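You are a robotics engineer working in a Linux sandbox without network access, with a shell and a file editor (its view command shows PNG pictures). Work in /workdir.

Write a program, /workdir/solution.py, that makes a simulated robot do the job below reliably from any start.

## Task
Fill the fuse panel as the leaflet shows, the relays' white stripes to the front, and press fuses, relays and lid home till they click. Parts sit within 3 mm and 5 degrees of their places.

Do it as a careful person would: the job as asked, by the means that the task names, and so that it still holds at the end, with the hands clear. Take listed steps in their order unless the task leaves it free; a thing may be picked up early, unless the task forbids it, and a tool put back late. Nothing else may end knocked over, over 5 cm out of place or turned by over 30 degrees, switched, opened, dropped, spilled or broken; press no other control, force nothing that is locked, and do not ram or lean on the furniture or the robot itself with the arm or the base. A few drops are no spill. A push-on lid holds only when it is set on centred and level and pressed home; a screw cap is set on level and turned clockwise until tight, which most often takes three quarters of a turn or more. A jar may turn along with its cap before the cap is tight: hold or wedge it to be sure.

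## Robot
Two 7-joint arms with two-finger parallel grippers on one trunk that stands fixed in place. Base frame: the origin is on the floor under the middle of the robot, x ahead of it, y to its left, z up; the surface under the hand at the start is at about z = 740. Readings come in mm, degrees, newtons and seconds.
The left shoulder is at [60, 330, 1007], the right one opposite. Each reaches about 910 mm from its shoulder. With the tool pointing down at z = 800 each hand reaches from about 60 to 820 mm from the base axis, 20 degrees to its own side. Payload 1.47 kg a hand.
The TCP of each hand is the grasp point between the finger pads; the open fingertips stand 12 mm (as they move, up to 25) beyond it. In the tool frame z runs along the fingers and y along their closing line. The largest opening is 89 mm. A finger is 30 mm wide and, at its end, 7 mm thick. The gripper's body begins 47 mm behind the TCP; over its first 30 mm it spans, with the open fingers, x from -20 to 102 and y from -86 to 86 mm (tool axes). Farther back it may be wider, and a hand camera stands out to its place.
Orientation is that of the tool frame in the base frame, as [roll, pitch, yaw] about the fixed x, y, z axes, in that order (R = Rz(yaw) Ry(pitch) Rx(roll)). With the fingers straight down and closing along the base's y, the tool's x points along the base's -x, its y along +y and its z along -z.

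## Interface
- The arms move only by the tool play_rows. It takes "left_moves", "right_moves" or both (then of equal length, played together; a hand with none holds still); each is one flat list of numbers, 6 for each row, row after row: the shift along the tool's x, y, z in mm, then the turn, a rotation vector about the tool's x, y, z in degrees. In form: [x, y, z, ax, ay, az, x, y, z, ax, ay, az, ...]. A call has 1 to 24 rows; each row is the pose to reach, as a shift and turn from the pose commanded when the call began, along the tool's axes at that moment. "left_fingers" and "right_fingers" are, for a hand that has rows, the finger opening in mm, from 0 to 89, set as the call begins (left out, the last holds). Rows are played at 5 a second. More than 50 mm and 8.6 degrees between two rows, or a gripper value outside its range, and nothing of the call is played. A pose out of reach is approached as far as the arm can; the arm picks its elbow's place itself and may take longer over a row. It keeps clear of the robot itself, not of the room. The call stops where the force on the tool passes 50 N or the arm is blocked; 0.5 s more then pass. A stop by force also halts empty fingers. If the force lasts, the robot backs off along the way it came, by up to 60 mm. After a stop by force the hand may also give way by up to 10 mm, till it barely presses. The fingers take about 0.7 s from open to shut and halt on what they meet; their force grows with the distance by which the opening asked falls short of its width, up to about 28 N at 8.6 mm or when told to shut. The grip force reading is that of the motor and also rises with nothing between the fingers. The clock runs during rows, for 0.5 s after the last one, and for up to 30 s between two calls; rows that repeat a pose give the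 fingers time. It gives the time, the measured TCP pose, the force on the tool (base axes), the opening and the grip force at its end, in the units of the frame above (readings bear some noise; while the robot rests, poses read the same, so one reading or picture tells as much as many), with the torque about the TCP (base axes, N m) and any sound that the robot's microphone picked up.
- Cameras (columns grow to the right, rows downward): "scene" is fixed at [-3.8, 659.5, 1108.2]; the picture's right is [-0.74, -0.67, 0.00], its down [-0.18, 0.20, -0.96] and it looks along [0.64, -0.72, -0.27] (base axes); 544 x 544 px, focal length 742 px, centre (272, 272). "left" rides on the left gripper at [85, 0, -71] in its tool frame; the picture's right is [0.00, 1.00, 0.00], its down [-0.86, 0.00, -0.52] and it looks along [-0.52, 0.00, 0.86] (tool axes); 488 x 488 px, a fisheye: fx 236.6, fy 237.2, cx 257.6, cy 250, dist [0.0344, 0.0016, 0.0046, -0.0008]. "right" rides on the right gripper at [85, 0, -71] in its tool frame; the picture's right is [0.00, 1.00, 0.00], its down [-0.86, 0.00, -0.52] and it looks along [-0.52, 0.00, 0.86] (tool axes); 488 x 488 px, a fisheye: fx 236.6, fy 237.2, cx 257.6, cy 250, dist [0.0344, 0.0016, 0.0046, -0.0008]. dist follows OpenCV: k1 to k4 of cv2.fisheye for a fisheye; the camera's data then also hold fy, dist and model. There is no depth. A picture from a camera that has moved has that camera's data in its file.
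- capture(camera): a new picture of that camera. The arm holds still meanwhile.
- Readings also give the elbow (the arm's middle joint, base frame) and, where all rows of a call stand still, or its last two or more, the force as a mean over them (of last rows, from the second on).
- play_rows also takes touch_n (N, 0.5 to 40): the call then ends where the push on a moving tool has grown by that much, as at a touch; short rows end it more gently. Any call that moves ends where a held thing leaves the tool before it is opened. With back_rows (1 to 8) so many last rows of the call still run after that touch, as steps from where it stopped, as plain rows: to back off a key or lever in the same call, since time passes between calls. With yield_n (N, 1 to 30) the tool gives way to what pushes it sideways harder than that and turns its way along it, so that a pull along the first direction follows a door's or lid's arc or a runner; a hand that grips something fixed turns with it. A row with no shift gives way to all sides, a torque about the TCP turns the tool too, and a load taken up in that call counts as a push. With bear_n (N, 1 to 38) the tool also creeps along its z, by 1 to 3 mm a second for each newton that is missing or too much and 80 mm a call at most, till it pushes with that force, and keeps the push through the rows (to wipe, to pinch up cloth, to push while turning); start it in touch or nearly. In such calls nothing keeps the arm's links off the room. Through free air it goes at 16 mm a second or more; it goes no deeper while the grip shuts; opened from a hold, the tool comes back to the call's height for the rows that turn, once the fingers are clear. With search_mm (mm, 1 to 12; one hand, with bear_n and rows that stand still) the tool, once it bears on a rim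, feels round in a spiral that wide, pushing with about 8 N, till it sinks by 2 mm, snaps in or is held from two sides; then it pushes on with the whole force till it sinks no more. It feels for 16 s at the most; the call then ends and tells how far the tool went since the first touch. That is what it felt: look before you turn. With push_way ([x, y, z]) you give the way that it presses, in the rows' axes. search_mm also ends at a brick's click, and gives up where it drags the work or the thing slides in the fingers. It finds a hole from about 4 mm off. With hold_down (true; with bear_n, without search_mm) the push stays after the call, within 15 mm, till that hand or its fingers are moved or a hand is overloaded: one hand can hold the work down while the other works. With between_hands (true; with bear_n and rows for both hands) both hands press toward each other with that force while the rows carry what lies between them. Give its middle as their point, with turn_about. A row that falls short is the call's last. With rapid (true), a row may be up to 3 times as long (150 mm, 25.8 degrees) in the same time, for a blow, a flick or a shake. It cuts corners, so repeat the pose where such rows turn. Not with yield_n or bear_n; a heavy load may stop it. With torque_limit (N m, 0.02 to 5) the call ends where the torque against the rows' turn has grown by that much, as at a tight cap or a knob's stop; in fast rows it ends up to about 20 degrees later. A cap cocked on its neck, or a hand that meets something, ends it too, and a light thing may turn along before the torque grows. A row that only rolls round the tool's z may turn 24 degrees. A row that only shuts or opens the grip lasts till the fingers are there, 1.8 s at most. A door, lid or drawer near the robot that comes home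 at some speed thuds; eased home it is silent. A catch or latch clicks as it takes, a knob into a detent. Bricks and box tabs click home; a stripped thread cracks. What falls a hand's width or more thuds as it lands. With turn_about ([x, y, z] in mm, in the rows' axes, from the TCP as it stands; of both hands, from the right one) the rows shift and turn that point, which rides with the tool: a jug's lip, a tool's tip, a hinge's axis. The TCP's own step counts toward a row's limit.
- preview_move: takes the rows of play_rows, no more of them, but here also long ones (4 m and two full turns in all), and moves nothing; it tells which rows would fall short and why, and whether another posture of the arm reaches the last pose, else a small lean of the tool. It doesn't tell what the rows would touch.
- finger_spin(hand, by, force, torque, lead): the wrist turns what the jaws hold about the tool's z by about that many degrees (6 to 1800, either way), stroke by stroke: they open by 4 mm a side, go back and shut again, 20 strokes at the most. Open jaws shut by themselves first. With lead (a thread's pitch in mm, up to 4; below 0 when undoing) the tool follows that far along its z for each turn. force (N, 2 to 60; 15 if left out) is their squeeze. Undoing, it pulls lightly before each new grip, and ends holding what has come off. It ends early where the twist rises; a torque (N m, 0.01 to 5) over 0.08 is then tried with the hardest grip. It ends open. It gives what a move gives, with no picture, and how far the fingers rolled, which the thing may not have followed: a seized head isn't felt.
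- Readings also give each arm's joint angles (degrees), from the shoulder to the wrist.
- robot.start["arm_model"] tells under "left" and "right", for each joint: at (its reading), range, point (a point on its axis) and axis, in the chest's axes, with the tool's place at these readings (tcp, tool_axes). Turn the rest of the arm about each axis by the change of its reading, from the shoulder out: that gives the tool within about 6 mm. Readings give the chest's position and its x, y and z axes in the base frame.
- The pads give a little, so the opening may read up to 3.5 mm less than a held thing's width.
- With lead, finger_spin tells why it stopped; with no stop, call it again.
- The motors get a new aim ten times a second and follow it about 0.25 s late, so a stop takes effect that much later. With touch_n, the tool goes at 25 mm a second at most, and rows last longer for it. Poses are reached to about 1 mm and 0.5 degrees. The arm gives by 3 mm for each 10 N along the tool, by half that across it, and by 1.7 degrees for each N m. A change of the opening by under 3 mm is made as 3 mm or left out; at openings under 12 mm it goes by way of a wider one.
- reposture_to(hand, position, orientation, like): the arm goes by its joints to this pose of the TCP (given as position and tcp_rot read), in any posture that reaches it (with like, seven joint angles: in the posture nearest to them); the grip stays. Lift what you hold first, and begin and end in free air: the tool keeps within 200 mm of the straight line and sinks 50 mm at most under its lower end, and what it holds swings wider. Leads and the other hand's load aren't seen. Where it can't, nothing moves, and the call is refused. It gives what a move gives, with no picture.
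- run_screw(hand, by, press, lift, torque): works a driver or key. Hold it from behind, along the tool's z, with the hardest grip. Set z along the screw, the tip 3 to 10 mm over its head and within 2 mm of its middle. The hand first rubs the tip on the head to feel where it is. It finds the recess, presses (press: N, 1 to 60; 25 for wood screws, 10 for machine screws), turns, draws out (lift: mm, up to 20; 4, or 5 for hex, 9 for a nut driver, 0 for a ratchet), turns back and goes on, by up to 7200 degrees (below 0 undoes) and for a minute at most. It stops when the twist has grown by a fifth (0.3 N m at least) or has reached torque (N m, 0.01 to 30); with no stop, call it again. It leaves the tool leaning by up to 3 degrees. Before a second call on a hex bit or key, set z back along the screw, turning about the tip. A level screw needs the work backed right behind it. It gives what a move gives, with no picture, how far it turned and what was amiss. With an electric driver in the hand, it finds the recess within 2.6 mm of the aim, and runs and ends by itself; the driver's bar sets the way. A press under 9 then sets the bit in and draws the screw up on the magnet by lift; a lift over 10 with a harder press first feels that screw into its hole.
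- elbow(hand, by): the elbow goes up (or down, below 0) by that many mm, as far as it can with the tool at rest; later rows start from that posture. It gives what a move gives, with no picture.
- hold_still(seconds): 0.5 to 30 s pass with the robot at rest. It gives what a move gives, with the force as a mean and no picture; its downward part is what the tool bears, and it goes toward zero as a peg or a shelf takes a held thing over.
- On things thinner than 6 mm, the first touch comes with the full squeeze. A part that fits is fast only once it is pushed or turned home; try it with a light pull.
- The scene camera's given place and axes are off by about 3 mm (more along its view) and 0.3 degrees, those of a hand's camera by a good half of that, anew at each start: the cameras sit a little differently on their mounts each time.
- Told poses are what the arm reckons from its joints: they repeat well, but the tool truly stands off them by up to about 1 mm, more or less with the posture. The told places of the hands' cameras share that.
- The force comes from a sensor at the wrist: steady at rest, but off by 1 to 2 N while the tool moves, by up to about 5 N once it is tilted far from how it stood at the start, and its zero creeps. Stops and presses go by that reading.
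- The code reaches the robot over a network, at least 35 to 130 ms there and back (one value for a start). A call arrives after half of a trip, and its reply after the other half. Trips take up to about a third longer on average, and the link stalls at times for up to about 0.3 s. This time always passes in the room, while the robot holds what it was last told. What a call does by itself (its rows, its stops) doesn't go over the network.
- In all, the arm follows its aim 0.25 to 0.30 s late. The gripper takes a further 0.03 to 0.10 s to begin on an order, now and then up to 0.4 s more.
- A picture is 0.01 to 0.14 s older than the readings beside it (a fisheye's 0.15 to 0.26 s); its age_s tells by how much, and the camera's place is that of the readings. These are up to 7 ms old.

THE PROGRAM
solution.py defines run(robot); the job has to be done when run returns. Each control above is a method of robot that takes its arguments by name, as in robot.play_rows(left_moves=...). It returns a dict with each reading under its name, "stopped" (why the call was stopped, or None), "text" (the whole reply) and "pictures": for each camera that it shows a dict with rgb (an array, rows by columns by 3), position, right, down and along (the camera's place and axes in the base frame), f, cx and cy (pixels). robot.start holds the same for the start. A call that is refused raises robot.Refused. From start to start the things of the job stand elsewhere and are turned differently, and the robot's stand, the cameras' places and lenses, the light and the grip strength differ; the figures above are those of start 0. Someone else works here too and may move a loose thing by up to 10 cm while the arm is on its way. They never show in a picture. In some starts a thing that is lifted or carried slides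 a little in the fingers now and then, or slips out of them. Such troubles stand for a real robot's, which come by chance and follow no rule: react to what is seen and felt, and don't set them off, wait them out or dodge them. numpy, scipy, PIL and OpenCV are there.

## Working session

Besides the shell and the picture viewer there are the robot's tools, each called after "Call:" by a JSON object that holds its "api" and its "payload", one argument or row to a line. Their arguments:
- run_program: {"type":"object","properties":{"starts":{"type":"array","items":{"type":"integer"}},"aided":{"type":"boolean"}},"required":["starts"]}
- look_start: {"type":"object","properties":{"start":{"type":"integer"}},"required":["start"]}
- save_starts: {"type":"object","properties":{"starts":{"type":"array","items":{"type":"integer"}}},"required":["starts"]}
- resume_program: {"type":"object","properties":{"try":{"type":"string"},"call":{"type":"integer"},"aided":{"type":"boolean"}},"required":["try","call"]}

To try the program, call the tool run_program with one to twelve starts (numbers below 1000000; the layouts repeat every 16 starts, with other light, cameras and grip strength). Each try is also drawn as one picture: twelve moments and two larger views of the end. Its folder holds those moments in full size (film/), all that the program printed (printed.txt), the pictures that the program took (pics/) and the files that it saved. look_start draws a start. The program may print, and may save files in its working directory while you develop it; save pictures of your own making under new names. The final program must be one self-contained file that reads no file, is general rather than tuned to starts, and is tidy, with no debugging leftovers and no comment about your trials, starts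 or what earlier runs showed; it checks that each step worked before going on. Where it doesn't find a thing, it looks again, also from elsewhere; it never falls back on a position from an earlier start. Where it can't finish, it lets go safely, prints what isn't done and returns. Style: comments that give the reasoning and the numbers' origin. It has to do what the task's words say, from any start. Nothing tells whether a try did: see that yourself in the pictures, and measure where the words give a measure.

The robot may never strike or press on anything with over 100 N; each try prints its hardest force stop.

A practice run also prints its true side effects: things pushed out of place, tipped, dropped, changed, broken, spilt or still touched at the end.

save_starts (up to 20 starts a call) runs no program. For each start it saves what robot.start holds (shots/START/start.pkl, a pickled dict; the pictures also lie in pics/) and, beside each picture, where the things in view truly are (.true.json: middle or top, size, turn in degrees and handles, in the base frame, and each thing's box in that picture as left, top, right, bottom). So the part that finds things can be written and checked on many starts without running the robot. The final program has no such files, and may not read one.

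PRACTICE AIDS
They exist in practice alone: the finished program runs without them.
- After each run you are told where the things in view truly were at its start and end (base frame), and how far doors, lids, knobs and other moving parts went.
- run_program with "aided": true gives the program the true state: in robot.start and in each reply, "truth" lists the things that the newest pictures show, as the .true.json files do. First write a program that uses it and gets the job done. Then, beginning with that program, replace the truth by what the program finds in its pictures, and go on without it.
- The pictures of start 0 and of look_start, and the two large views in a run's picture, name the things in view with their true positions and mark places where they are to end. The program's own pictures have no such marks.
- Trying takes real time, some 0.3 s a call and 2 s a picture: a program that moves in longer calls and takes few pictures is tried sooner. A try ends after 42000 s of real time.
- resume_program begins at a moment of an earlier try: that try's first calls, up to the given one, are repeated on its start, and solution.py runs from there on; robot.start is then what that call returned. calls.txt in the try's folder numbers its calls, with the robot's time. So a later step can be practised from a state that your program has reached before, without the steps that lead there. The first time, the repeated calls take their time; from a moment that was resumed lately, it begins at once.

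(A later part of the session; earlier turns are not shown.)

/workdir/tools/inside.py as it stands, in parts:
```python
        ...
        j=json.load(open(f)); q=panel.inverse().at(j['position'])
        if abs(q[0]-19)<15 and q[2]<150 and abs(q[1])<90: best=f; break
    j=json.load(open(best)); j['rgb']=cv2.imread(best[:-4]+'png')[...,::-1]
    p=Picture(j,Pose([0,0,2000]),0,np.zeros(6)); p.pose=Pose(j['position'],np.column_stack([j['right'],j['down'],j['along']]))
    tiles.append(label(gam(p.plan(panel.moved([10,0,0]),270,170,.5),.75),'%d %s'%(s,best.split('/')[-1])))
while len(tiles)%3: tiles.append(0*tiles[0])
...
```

Call:
{"api": "run_program", "payload": {
  "starts": [704,705,706,707,708,709,710,711,712,713,714,715]
}}

```text
start 704: the program ran to its end; ended at 1332 s after 1166 calls; force stops 0; side effects: none; picture: runs/048_start704/film.png
truly, at the start (base frame, mm): grey relay middle [468.0, -312.0, 759.0], turned -98.0 degrees; black relay middle [576.0, -398.0, 754.0], turned 116.0 degrees; green relay middle [446.0, -157.0, 759.0], turned -120.0 degrees; green maxi fuse middle [696.0, 168.0, 764.0], turned -122.0 degrees; blue maxi fuse middle [728.0, 219.0, 764.0], turned -122.0 degrees; red blade fuse middle [567.0, 234.0, 757.0], turned -82.0 degrees; orange blade fuse middle [529.0, 182.0, 757.0], turned -82.0 degrees; yellow blade fuse middle [579.0, 143.0, 757.0], turned -82.0 degrees; blue blade fuse middle [517.0, 273.0, 757.0], turned -82.0 degrees; blue blade fuse middle [573.0, 188.0, 757.0], turned -82.0 degrees; white blade fuse middle [536.0, 137.0, 757.0], turned -82.0 degrees; red blade fuse middle [523.0, 228.0, 757.0], turned -82.0 degrees; yellow blade fuse middle [560.0, 279.0, 757.0], turned -82.0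 degrees; panel lid middle [714.0, -313.0, 772.0], turned -92.0 degrees; long fuse holder middle [548.0, 208.0, 747.0], turned -82.0 degrees
truly, at the end (base frame, mm): grey relay middle [670.0, 36.0, 784.0], turned -90.0 degrees; black relay middle [670.0, -30.0, 784.0], turned -90.0 degrees; green relay middle [670.0, -96.0, 785.0], turned -90.0 degrees; green maxi fuse middle [628.0, -105.0, 781.0], turned -90.0 degrees; blue maxi fuse middle [601.0, -105.0, 781.0], turned -90.0 degrees; red blade fuse middle [601.0, -15.0, 779.0], turned -90.0 degrees; orange blade fuse middle [628.0, 19.0, 779.0], turned -90.0 degrees; yellow blade fuse middle [601.0, -49.0, 779.0], turned -90.0 degrees; blue blade fuse middle [628.0, -49.0, 779.0], turned -90.0 degrees; blue blade fuse middle [601.0, 53.0, 779.0], turned -90.0 degrees; white blade fuse middle [601.0, 19.0, 779.0], turned -90.0 degrees; red blade fuse middle [628.0, 53.0, 779.0], turned -90.0 degrees; yellow blade fuse middle [628.0, -15.0, 779.0], turned -90.0 degrees; panel lid middle [640.0, -30.0, 796.0], turned -90.0 degrees

start 705: the program ran to its end; ended at 2024 s after 1584 calls; force stops 0; side effects: none; picture: runs/048_start705/film.png
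truly, at the start (base frame, mm): grey relay middle [599.0, -334.0, 759.0], turned -123.0 degrees; black relay middle [536.0, -332.0, 759.0], turned -117.0 degrees; green relay middle [570.0, -230.0, 754.0], turned -92.0 degrees; green maxi fuse middle [730.0, 88.0, 764.0], turned -88.0 degrees; blue maxi fuse middle [728.0, 148.0, 764.0], turned -88.0 degrees; red blade fuse middle [615.0, 206.0, 757.0], turned -61.0 degrees; orange blade fuse middle [600.0, 144.0, 757.0], turned -61.0 degrees; yellow blade fuse middle [660.0, 126.0, 757.0], turned -61.0 degrees; blue blade fuse middle [554.0, 224.0, 757.0], turned -61.0 degrees; blue blade fuse middle [638.0, 166.0, 757.0], turned -61.0 degrees; white blade fuse middle [622.0, 104.0, 757.0], turned -61.0 degrees; red blade fuse middle [577.0, 184.0, 757.0], turned -61.0 degrees; yellow blade fuse middle [593.0, 246.0, 757.0], turned -61.0 degrees; panel lid middle [781.0, -336.0, 772.0], turned -109.0 degrees; long fuse holder middle [607.0, 175.0, 747.0], turned -61.0 degrees; short fuse holder middle [729.0, 118.0, 750.0], turned -88.0 degrees
truly, at the end (base frame, mm): grey relay middle [720.0, -14.0, 785.0], turned -90.0 degrees; black relay middle [720.0, -80.0, 784.0], turned -90.0 degrees; green relay middle [720.0, -146.0, 784.0], turned -90.0 degrees; green maxi fuse middle [678.0, -155.0, 781.0], turned -90.0 degrees; blue maxi fuse middle [651.0, -155.0, 781.0], turned -90.0 degrees; red blade fuse middle [651.0, -65.0, 779.0], turned -90.0 degrees; orange blade fuse middle [678.0, -31.0, 779.0], turned -90.0 degrees; yellow blade fuse middle [678.0, -65.0, 780.0], turned -90.0 degrees; blue blade fuse middle [651.0, 3.0, 779.0], turned -90.0 degrees; blue blade fuse middle [678.0, -99.0, 779.0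], turned -90.0 degrees; white blade fuse middle [651.0, -31.0, 779.0], turned -90.0 degrees; red blade fuse middle [678.0, 3.0, 779.0], turned -90.0 degrees; yellow blade fuse middle [651.0, -99.0, 779.0], turned -90.0 degrees; panel lid middle [690.0, -80.0, 796.0], turned -90.0 degrees
grey relay: it slipped out of the fingers
grey relay: the fingers met something on the way down
grey relay: the fingers met something on the way down
grey relay: the fingers met something on the way down
grey relay: the fingers met something on the way down
green relay: it slipped out of the fingers
green relay: it slipped out of the fingers

start 706: the program ran to its end; ended at 1447 s after 1144 calls; force stops 3, the hardest at 50 N; side effects: none; picture: runs/048_start706/film.png
truly, at the start (base frame, mm): grey relay middle [470.0, -318.0, 759.0], turned -123.0 degrees; black relay middle [479.0, -491.0, 754.0], turned -87.0 degrees; green relay middle [489.0, -405.0, 759.0], turned -125.0 degrees; green maxi fuse middle [799.0, 34.0, 764.0], turned -61.0 degrees; blue maxi fuse middle [770.0, 86.0, 764.0], turned -61.0 degrees; red blade fuse middle [540.0, 35.0, 757.0], turned -118.0 degrees; orange blade fuse middle [480.0, 15.0, 757.0], turned -118.0 degrees; yellow blade fuse middle [497.0, -46.0, 757.0], turned -118.0 degrees; blue blade fuse middle [523.0, 96.0, 757.0], turned -118.0 degrees; blue blade fuse middle [518.0, -5.0, 757.0], turned -118.0 degrees; white blade fuse middle [458.0, -25.0, 757.0], turned -118.0 degrees; red blade fuse middle [501.0, 56.0, 757.0], turned -118.0 degrees; yellow blade fuse middle [562.0, 76.0, 757.0], turned -118.0 degrees; panel lid middle [658.0, -505.0, 772.0], turned -98.0 degrees; long fuse holder middle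 [510.0, 25.0, 747.0], turned -118.0 degrees
truly, at the end (base frame, mm): yellow blade fuse middle [601.0, -199.0, 779.0], turned -90.0 degrees; panel lid middle [640.0, -180.0, 796.0], turned -90.0 degrees

start 707: the program ran to its end; ended at 1301 s after 1092 calls; force stops 1, the hardest at 50 N; side effects: none; picture: runs/048_start707/film.png
truly, at the start (base frame, mm): grey relay middle [508.0, -232.0, 759.0], turned -79.0 degrees; black relay middle [526.0, -290.0, 759.0], turned -109.0 degrees; green relay middle [560.0, -169.0, 759.0], turned -84.0 degrees; green maxi fuse middle [798.0, 223.0, 764.0], turned -65.0 degrees; blue maxi fuse middle [773.0, 278.0, 764.0], turned -65.0 degrees; red blade fuse middle [530.0, 218.0, 757.0], turned -68.0 degrees; orange blade fuse middle [507.0, 159.0, 757.0], turned -68.0 degrees; yellow blade fuse middle [565.0, 133.0, 757.0], turned -68.0 degrees; blue blade fuse middle [472.0, 244.0, 757.0], turned -68.0 degrees; blue blade fuse middle [547.0, 176.0, 757.0], turned -68.0 degrees; white blade fuse middle [524.0, 117.0, 757.0], turned -68.0 degrees; red blade fuse middle [489.0, 202.0, 757.0], turned -68.0 degrees; yellow blade fuse middle [513.0, 261.0, 757.0], turned -68.0 degrees; panel lid middle [708.0, -272.0, 772.0], turned -85.0 degrees; long fuse holder middle [518.0, 189.0, 747.0], turned -68.0 degrees
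truly, at the end (base frame, mm): grey relay middle [720.0, 36.0, 784.0], turned -90.0 degrees; black relay middle [720.0, -30.0, 784.0], turned -90.0 degrees; green relay middle [720.0, -96.0, 784.0], turned -90.0 degrees; green maxi fuse middle [678.0, -105.0, 781.0], turned -90.0 degrees; blue maxi fuse middle [651.0, -105.0, 781.0], turned -90.0 degrees; red blade fuse middle [651.0, -15.0, 779.0], turned -90.0 degrees; orange blade fuse middle [678.0, 19.0, 779.0], turned -90.0 degrees; yellow blade fuse middle [651.0, -49.0, 779.0], turned -90.0 degrees; blue blade fuse middle [651.0, 53.0, 779.0], turned -90.0 degrees; blue blade fuse middle [678.0, -49.0, 779.0], turned -90.0 degrees; white blade fuse middle [651.0, 19.0, 780.0], turned -90.0 degrees; red blade fuse middle [678.0, 53.0, 779.0], turned -90.0 degrees; yellow blade fuse middle [678.0, -15.0, 779.0], turned -90.0 degrees; panel lid middle [690.0, -30.0, 796.0], turned -90.0 degrees

start 708: the program ran to its end; ended at 1500 s after 1179 calls; force stops 3, the hardest at 55 N; side effects: none; picture: runs/048_start708/film.png
truly, at the start (base frame, mm): grey relay middle [582.0, -183.0, 759.0], turned -60.0 degrees; black relay middle [468.0, -255.0, 759.0], turned -125.0 degrees; green relay middle [595.0, -285.0, 754.0], turned 146.0 degrees; green maxi fuse middle [754.0, 206.0, 764.0], turned -99.0 degrees; blue maxi fuse middle [764.0, 265.0, 764.0], turned -99.0 degrees; red blade fuse middle [576.0, 199.0, 757.0], turned -58.0 degrees; orange blade fuse middle [563.0, 137.0, 757.0], turned -58.0 degrees; yellow blade fuse middle [625.0, 121.0, 757.0], turned -58.0 degrees; blue blade fuse middle [514.0, 215.0, 757.0], turned -58.0 degrees; blue blade fuse middle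 [600.0, 160.0, 757.0], turned -58.0 degrees; white blade fuse middle [587.0, 98.0, 757.0], turned -58.0 degrees; red blade fuse middle [539.0, 176.0, 757.0], turned -58.0 degrees; yellow blade fuse middle [552.0, 238.0, 757.0], turned -58.0 degrees; panel lid middle [719.0, -295.0, 772.0], turned -81.0 degrees; long fuse holder middle [569.0, 168.0, 747.0], turned -58.0 degrees
truly, at the end (base frame, mm): grey relay middle [720.0, 36.0, 784.0], turned -90.0 degrees; black relay middle [720.0, -30.0, 784.0], turned -90.0 degrees; green relay middle [720.0, -96.0, 784.0], turned -90.0 degrees; green maxi fuse middle [678.0, -105.0, 782.0], turned -90.0 degrees; blue maxi fuse middle [651.0, -105.0, 781.0], turned -90.0 degrees; red blade fuse middle [651.0, -15.0, 779.0], turned -90.0 degrees; orange blade fuse middle [678.0, 19.0, 779.0], turned -90.0 degrees; yellow blade fuse middle [678.0, -15.0, 779.0], turned -90.0 degrees; blue blade fuse middle [678.0, -49.0, 779.0], turned -90.0 degrees; blue blade fuse middle [651.0, 53.0, 779.0], turned -90.0 degrees; white blade fuse middle [651.0, 19.0, 779.0], turned -90.0 degrees; red blade fuse middle [678.0, 53.0, 779.0], turned -90.0 degrees; yellow blade fuse middle [651.0, -49.0, 779.0], turned -90.0 degrees; panel lid middle [690.0, -30.0, 796.0], turned -90.0 degrees

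start 709: the program ran to its end; ended at 1508 s after 1194 calls; force stops 0; side effects: none; picture: runs/048_start709/film.png
truly, at the start (base frame, mm): grey relay middle [531.0, -202.0, 759.0], turned -85.0 degrees; black relay middle [650.0, -267.0, 754.0], turned -148.0 degrees; green relay middle [608.0, -202.0, 759.0], turned -89.0 degrees; green maxi fuse middle [818.0, 151.0, 764.0], turned -99.0 degrees; blue maxi fuse middle [828.0, 211.0, 764.0], turned -99.0 degrees; red blade fuse middle [635.0, 230.0, 757.0], turned -75.0 degrees; orange blade fuse middle [605.0, 174.0, 757.0], turned -75.0 degrees; yellow blade fuse middle [659.0, 141.0, 757.0], turned -75.0 degrees; blue blade fuse middle [580.0, 263.0, 757.0], turned -75.0 degrees; blue blade fuse middle [647.0, 186.0, 757.0], turned -75.0 degrees; white blade fuse middle [617.0, 130.0, 757.0], turned -75.0 degrees; red blade fuse middle [593.0, 219.0, 757.0], turned -75.0 degrees; yellow blade fuse middle [623.0, 275.0, 757.0], turned -75.0 degrees; panel lid middle [784.0, -288.0, 772.0], turned -72.0 degrees; long fuse holder middle [620.0, 202.0, 747.0], turned -75.0 degrees; short fuse holder middle [823.0, 181.0, 750.0], turned -99.0 degrees
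truly, at the end (base frame, mm): grey relay middle [720.0, 36.0, 784.0], turned -90.0 degrees; black relay middle [720.0, -30.0, 784.0], turned -90.0 degrees; green relay middle [720.0, -96.0, 784.0], turned -90.0 degrees; green maxi fuse middle [678.0, -105.0, 781.0], turned -90.0 degrees; blue maxi fuse middle [651.0, -105.0, 781.0], turned -90.0 degrees; red blade fuse middle [678.0, 53.0, 779.0], turned -90.0 degrees; orange blade fuse middle [678.0, 19.0, 779.0], turned -90.0 degrees; yellow blade fuse middle [678.0, -15.0, 779.0], turned -90.0 degrees; blue blade fuse middle [651.0, 53.0, 779.0], turned -90.0 degrees; blue blade fuse middle [678.0, -49.0, 779.0], turned -90.0 degrees; white blade fuse middle [651.0, 19.0, 779.0], turned -90.0 degrees; red blade fuse middle [651.0, -15.0, 779.0], turned -90.0 degrees; yellow blade fuse middle [651.0, -49.0, 779.0], turned -90.0 degrees; panel lid middle [690.0, -30.0, 796.0], turned -90.0 degrees
grey relay: it slipped out of the fingers

start 710: the program ran to its end; ended at 1193 s after 1025 calls; force stops 0; side effects: none; picture: runs/048_start710/film.png
truly, at the start (base frame, mm): grey relay middle [500.0, -255.0, 759.0], turned -96.0 degrees; black relay middle [547.0, -418.0, 759.0], turned -121.0 degrees; green relay middle [422.0, -202.0, 759.0], turned -57.0 degrees; green maxi fuse middle [797.0, 173.0, 764.0], turned -105.0 degrees; blue maxi fuse middle [812.0, 231.0, 764.0], turned -105.0 degrees; red blade fuse middle [593.0, 216.0, 757.0], turned -59.0 degrees; orange blade fuse middle [579.0, 154.0, 757.0], turned -59.0 degrees; yellow blade fuse middle [640.0, 137.0, 757.0], turned -59.0 degrees; blue blade fuse middle [532.0, 233.0, 757.0], turned -59.0 degrees;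 blue blade fuse middle [617.0, 176.0, 757.0], turned -59.0 degrees; white blade fuse middle [602.0, 114.0, 757.0], turned -59.0 degrees; red blade fuse middle [555.0, 193.0, 757.0], turned -59.0 degrees; yellow blade fuse middle [570.0, 255.0, 757.0], turned -59.0 degrees; panel lid middle [714.0, -343.0, 772.0], turned -95.0 degrees; long fuse holder middle [586.0, 185.0, 747.0], turned -59.0 degrees
truly, at the end (base frame, mm): grey relay middle [670.0, -14.0, 784.0], turned -90.0 degrees; black relay middle [670.0, -80.0, 785.0], turned -90.0 degrees; green relay middle [670.0, -146.0, 784.0], turned -90.0 degrees; green maxi fuse middle [628.0, -155.0, 781.0], turned -90.0 degrees; blue maxi fuse middle [601.0, -155.0, 781.0], turned -90.0 degrees; red blade fuse middle [628.0, 3.0, 779.0], turned -90.0 degrees; orange blade fuse middle [628.0, -31.0, 779.0], turned -90.0 degrees; yellow blade fuse middle [628.0, -65.0, 779.0], turned -90.0 degrees; blue blade fuse middle [601.0, 3.0, 779.0], turned -90.0 degrees; blue blade fuse middle [628.0, -99.0, 779.0], turned -90.0 degrees; white blade fuse middle [601.0, -31.0, 779.0], turned -90.0 degrees; red blade fuse middle [601.0, -65.0, 779.0], turned -90.0 degrees; yellow blade fuse middle [601.0, -99.0, 779.0], turned -90.0 degrees; panel lid middle [640.0, -80.0, 796.0], turned -90.0 degrees

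start 711: the program ran to its end; ended at 1490 s after 1217 calls; force stops 0; side effects: none; picture: runs/048_start711/film.png
truly, at the start (base frame, mm): grey relay middle [432.0, -293.0, 759.0], turned -121.0 degrees; black relay middle [473.0, -384.0, 754.0], turned -116.0 degrees; green relay middle [489.0, -201.0, 759.0], turned -79.0 degrees; green maxi fuse middle [644.0, 152.0, 764.0], turned -127.0 degrees; blue maxi fuse middle [680.0, 200.0, 764.0], turned -127.0 degrees; red blade fuse middle [528.0, 258.0, 757.0], turned -104.0 degrees; orange blade fuse middle [474.0, 224.0, 757.0], turned -104.0 degrees; yellow blade fuse middle [505.0, 169.0, 757.0], turned -104.0 degrees; blue blade fuse middle [497.0, 314.0, 757.0], turned -104.0 degrees; blue blade fuse middle [517.0, 213.0, 757.0], turned -104.0 degrees; white blade fuse middle [463.0, 180.0, 757.0], turned -104.0 degrees; red blade fuse middle [486.0, 269.0, 757.0], turned -104.0 degrees; yellow blade fuse middle [540.0, 303.0, 757.0], turned -104.0 degrees; panel lid middle [652.0, -334.0, 772.0], turned -98.0 degrees; short fuse holder middle [662.0, 176.0, 750.0], turned -127.0 degrees; long fuse holder middle [501.0, 241.0, 747.0], turned -104.0 degrees
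truly, at the end (base frame, mm): grey relay middle [670.0, 36.0, 784.0], turned -90.0 degrees; black relay middle [670.0, -30.0, 784.0], turned -90.0 degrees; green relay middle [670.0, -96.0, 784.0], turned -90.0 degrees; green maxi fuse middle [628.0, -105.0, 781.0], turned -90.0 degrees; blue maxi fuse middle [601.0, -105.0, 781.0], turned -90.0 degrees; red blade fuse middle [601.0, -15.0, 779.0], turned -90.0 degrees; orange blade fuse middle [628.0, 19.0, 779.0], turned -90.0 degrees; yellow blade fuse middle [628.0, -15.0, 779.0], turned -90.0 degrees; blue blade fuse middle [628.0, -49.0, 779.0], turned -90.0 degrees; blue blade fuse middle [601.0, 53.0, 779.0], turned -90.0 degrees; white blade fuse middle [601.0, 19.0, 779.0], turned -90.0 degrees; red blade fuse middle [628.0, 53.0, 779.0], turned -90.0 degrees; yellow blade fuse middle [601.0, -49.0, 779.0], turned -90.0 degrees; panel lid middle [640.0, -30.0, 796.0], turned -90.0 degrees; long fuse holder middle [501.0, 241.0, 747.0], turned -104.0 degrees
green relay: it is no longer where it was seen
blue maxi: it slipped out of the fingers
orange blade: it is no longer where it was seen

start 712: the program ran to its end; ended at 1445 s after 1181 calls; force stops 1, the hardest at 53 N; side effects: none; picture: runs/048_start712/film.png
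truly, at the start (base frame, mm): grey relay middle [517.0, -383.0, 759.0], turned -66.0 degrees; black relay middle [455.0, -486.0, 759.0], turned -122.0 degrees; green relay middle [549.0, -308.0, 759.0], turned -107.0 degrees; green maxi fuse middle [736.0, 68.0, 764.0], turned -76.0 degrees; blue maxi fuse middle [721.0, 126.0, 764.0], turned -76.0 degrees; red blade fuse middle [535.0, 163.0, 757.0], turned -83.0 degrees; orange blade fuse middle [497.0, 112.0, 757.0], turned -83.0 degrees; yellow blade fuse middle [546.0, 72.0, 757.0], turned -83.0 degrees; blue blade fuse middle [485.0, 204.0, 757.0], turned -83.0 degrees; blue blade fuse middle [541.0, 118.0, 757.0], turned -83.0 degrees; white blade fuse middle [503.0, 67.0, 757.0], turned -83.0 degrees; red blade fuse middle [491.0, 158.0, 757.0], turned -83.0 degrees; yellow blade fuse middle [529.0, 209.0, 757.0], turned -83.0 degrees; panel lid middle [699.0, -419.0, 772.0], turned -119.0 degrees; long fuse holder middle [516.0, 138.0, 747.0], turned -83.0 degrees; short fuse holder middle [728.0, 97.0, 750.0], turned -76.0 degrees
truly, at the end (base frame, mm): grey relay middle [670.0, -64.0, 785.0], turned -90.0 degrees; black relay middle [670.0, -130.0, 784.0], turned -90.0 degrees; green relay middle [670.0, -196.0, 784.0], turned -90.0 degrees; green maxi fuse middle [628.0, -205.0, 782.0], turned -90.0 degrees; blue maxi fuse middle [601.0, -205.0, 781.0], turned -90.0 degrees; red blade fuse middle [601.0, -115.0, 779.0], turned -90.0 degrees; orange blade fuse middle [628.0, -81.0, 779.0], turned -90.0 degrees; yellow blade fuse middle [601.0, -149.0, 779.0], turned -90.0 degrees; blue blade fuse middle [628.0, -149.0, 779.0], turned -90.0 degrees; blue blade fuse middle [601.0, -47.0, 779.0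], turned -90.0 degrees; white blade fuse middle [601.0, -81.0, 779.0], turned -90.0 degrees; red blade fuse middle [628.0, -47.0, 779.0], turned -90.0 degrees; yellow blade fuse middle [628.0, -115.0, 779.0], turned -90.0 degrees; panel lid middle [640.0, -130.0, 796.0], turned -90.0 degrees
grey relay: it is no longer where it was seen

start 713: the program ran to its end; ended at 1644 s after 1249 calls; force stops 2, the hardest at 50 N; side effects: none; picture: runs/048_start713/film.png
truly, at the start (base frame, mm): grey relay middle [523.0, -346.0, 754.0], turned 27.0 degrees; black relay middle [608.0, -476.0, 754.0], turned -123.0 degrees; green relay middle [637.0, -342.0, 754.0], turned 85.0 degrees; green maxi fuse middle [742.0, 162.0, 764.0], turned -89.0 degrees; blue maxi fuse middle [740.0, 222.0, 764.0], turned -89.0 degrees; red blade fuse middle [647.0, 152.0, 757.0], turned -121.0 degrees; orange blade fuse middle [585.0, 135.0, 757.0], turned -121.0 degrees; yellow blade fuse middle [599.0, 73.0, 757.0], turned -121.0 degrees; blue blade fuse middle [633.0, 214.0, 757.0], turned -121.0 degrees; blue blade fuse middle [623.0, 112.0, 757.0], turned -121.0 degrees; white blade fuse middle [562.0, 96.0, 757.0], turned -121.0 degrees; red blade fuse middle [609.0, 175.0, 757.0], turned -121.0 degrees; yellow blade fuse middle [671.0, 191.0, 757.0], turned -121.0 degrees; panel lid middle [768.0, -441.0, 772.0], turned -106.0 degrees; long fuse holder middle [616.0, 143.0, 747.0], turned -121.0 degrees
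truly, at the end (base frame, mm): yellow blade fuse middle [651.0, -149.0, 779.0], turned -90.0 degrees; blue blade fuse middle [651.0, -47.0, 779.0], turned -90.0 degrees; panel lid middle [690.0, -130.0, 796.0], turned -90.0 degrees

start 714: the program ran to its end; ended at 1415 s after 1161 calls; force stops 1, the hardest at 50 N; side effects: none; picture: runs/048_start714/film.png
truly, at the start (base frame, mm): grey relay middle [537.0, -191.0, 754.0], turned 135.0 degrees; black relay middle [600.0, -285.0, 759.0], turned -85.0 degrees; green relay middle [463.0, -125.0, 759.0], turned -73.0 degrees; green maxi fuse middle [702.0, 239.0, 764.0], turned -52.0 degrees; blue maxi fuse middle [664.0, 286.0, 764.0], turned -52.0 degrees; red blade fuse middle [571.0, 176.0, 757.0], turned -81.0 degrees; orange blade fuse middle [535.0, 123.0, 757.0], turned -81.0 degrees; yellow blade fuse middle [586.0, 85.0, 757.0], turned -81.0 degrees; blue blade fuse middle [520.0, 214.0, 757.0], turned -81.0 degrees; blue blade fuse middle [578.0, 130.0, 757.0], turned -81.0 degrees; white blade fuse middle [542.0, 78.0, 757.0], turned -81.0 degrees; red blade fuse middle [527.0, 168.0, 757.0], turned -81.0 degrees; yellow blade fuse middle [563.0, 221.0, 757.0], turned -81.0 degrees; panel lid middle [716.0, -285.0, 772.0], turned -77.0 degrees; long fuse holder middle [553.0, 149.0, 747.0], turned -81.0 degrees; short fuse holder middle [683.0, 262.0, 750.0], turned -52.0 degrees
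truly, at the end (base frame, mm): grey relay middle [720.0, 36.0, 784.0], turned -90.0 degrees; black relay middle [720.0, -30.0, 784.0], turned -90.0 degrees; green relay middle [720.0, -96.0, 784.0], turned -90.0 degrees; green maxi fuse middle [678.0, -105.0, 782.0], turned -90.0 degrees; blue maxi fuse middle [651.0, -105.0, 782.0], turned -90.0 degrees; red blade fuse middle [651.0, -15.0, 779.0], turned -90.0 degrees; orange blade fuse middle [678.0, 19.0, 780.0], turned -90.0 degrees; yellow blade fuse middle [678.0, -15.0, 780.0], turned -90.0 degrees; blue blade fuse middle [678.0, -49.0, 779.0], turned -90.0 degrees; blue blade fuse middle [651.0, 53.0, 779.0], turned -90.0 degrees; white blade fuse middle [651.0, 19.0, 780.0], turned -90.0 degrees; red blade fuse middle [678.0, 53.0, 779.0], turned -90.0 degrees; yellow blade fuse middle [651.0, -49.0, 780.0], turned -90.0 degrees; panel lid middle [690.0, -30.0, 796.0], turned -90.0 degrees

start 715: the program ran to its end; ended at 1232 s after 1055 calls; force stops 1, the hardest at 57 N; side effects: none; picture: runs/048_start715/film.png
truly, at the start (base frame, mm): grey relay middle [417.0, -325.0, 759.0], turned -74.0 degrees; black relay middle [478.0, -399.0, 759.0], turned -117.0 degrees; green relay middle [507.0, -283.0, 759.0], turned -87.0 degrees; green maxi fuse middle [722.0, 99.0, 764.0], turned -87.0 degrees; blue maxi fuse middle [719.0, 159.0, 764.0], turned -87.0 degrees; red blade fuse middle [494.0, 144.0, 757.0], turned -62.0 degrees; orange blade fuse middle [478.0, 83.0, 757.0], turned -62.0 degrees; yellow blade fuse middle [538.0, 63.0, 757.0], turned -62.0 degrees; blue blade fuse middle [434.0, 164.0, 757.0], turned -62.0 degrees; blue blade fuse middle [516.0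, 104.0, 757.0], turned -62.0 degrees; white blade fuse middle [500.0, 42.0, 757.0], turned -62.0 degrees; red blade fuse middle [456.0, 123.0, 757.0], turned -62.0 degrees; yellow blade fuse middle [473.0, 185.0, 757.0], turned -62.0 degrees; panel lid middle [692.0, -354.0, 772.0], turned -82.0 degrees; long fuse holder middle [486.0, 114.0, 747.0], turned -62.0 degrees; short fuse holder middle [721.0, 129.0, 750.0], turned -87.0 degrees
truly, at the end (base frame, mm): grey relay middle [670.0, -14.0, 784.0], turned -90.0 degrees; blue maxi fuse middle [601.0, -155.0, 780.0], turned -90.0 degrees; red blade fuse middle [601.0, -65.0, 779.0], turned -90.0 degrees; orange blade fuse middle [628.0, -31.0, 779.0], turned -90.0 degrees; yellow blade fuse middle [601.0, -99.0, 779.0], turned -90.0 degrees; blue blade fuse middle [628.0, -99.0, 779.0], turned -90.0 degrees; blue blade fuse middle [601.0, 3.0, 779.0], turned -90.0 degrees; white blade fuse middle [601.0, -31.0, 779.0], turned -90.0 degrees; red blade fuse middle [628.0, 3.0, 779.0], turned -90.0 degrees; yellow blade fuse middle [628.0, -65.0, 779.0], turned -90.0 degrees; panel lid middle [640.0, -80.0, 796.0], turned -90.0 degrees
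```

```bash
cd /workdir; sed -i 's/abs(q\[0\]-19)<15 and q\[2\]<150 and abs(q\[1\])<90/abs(q[0]-45)<35 and 125<q[2]<165 and -110<q[1]<30/; s/panel.moved(\[10,0,0\]),270,170,.5/panel,270,150,.5/' tools/inside.py; python3 tools/inside.py 048; cmp solution.py /tmp/final_048.py && echo same
```

```text
same
```

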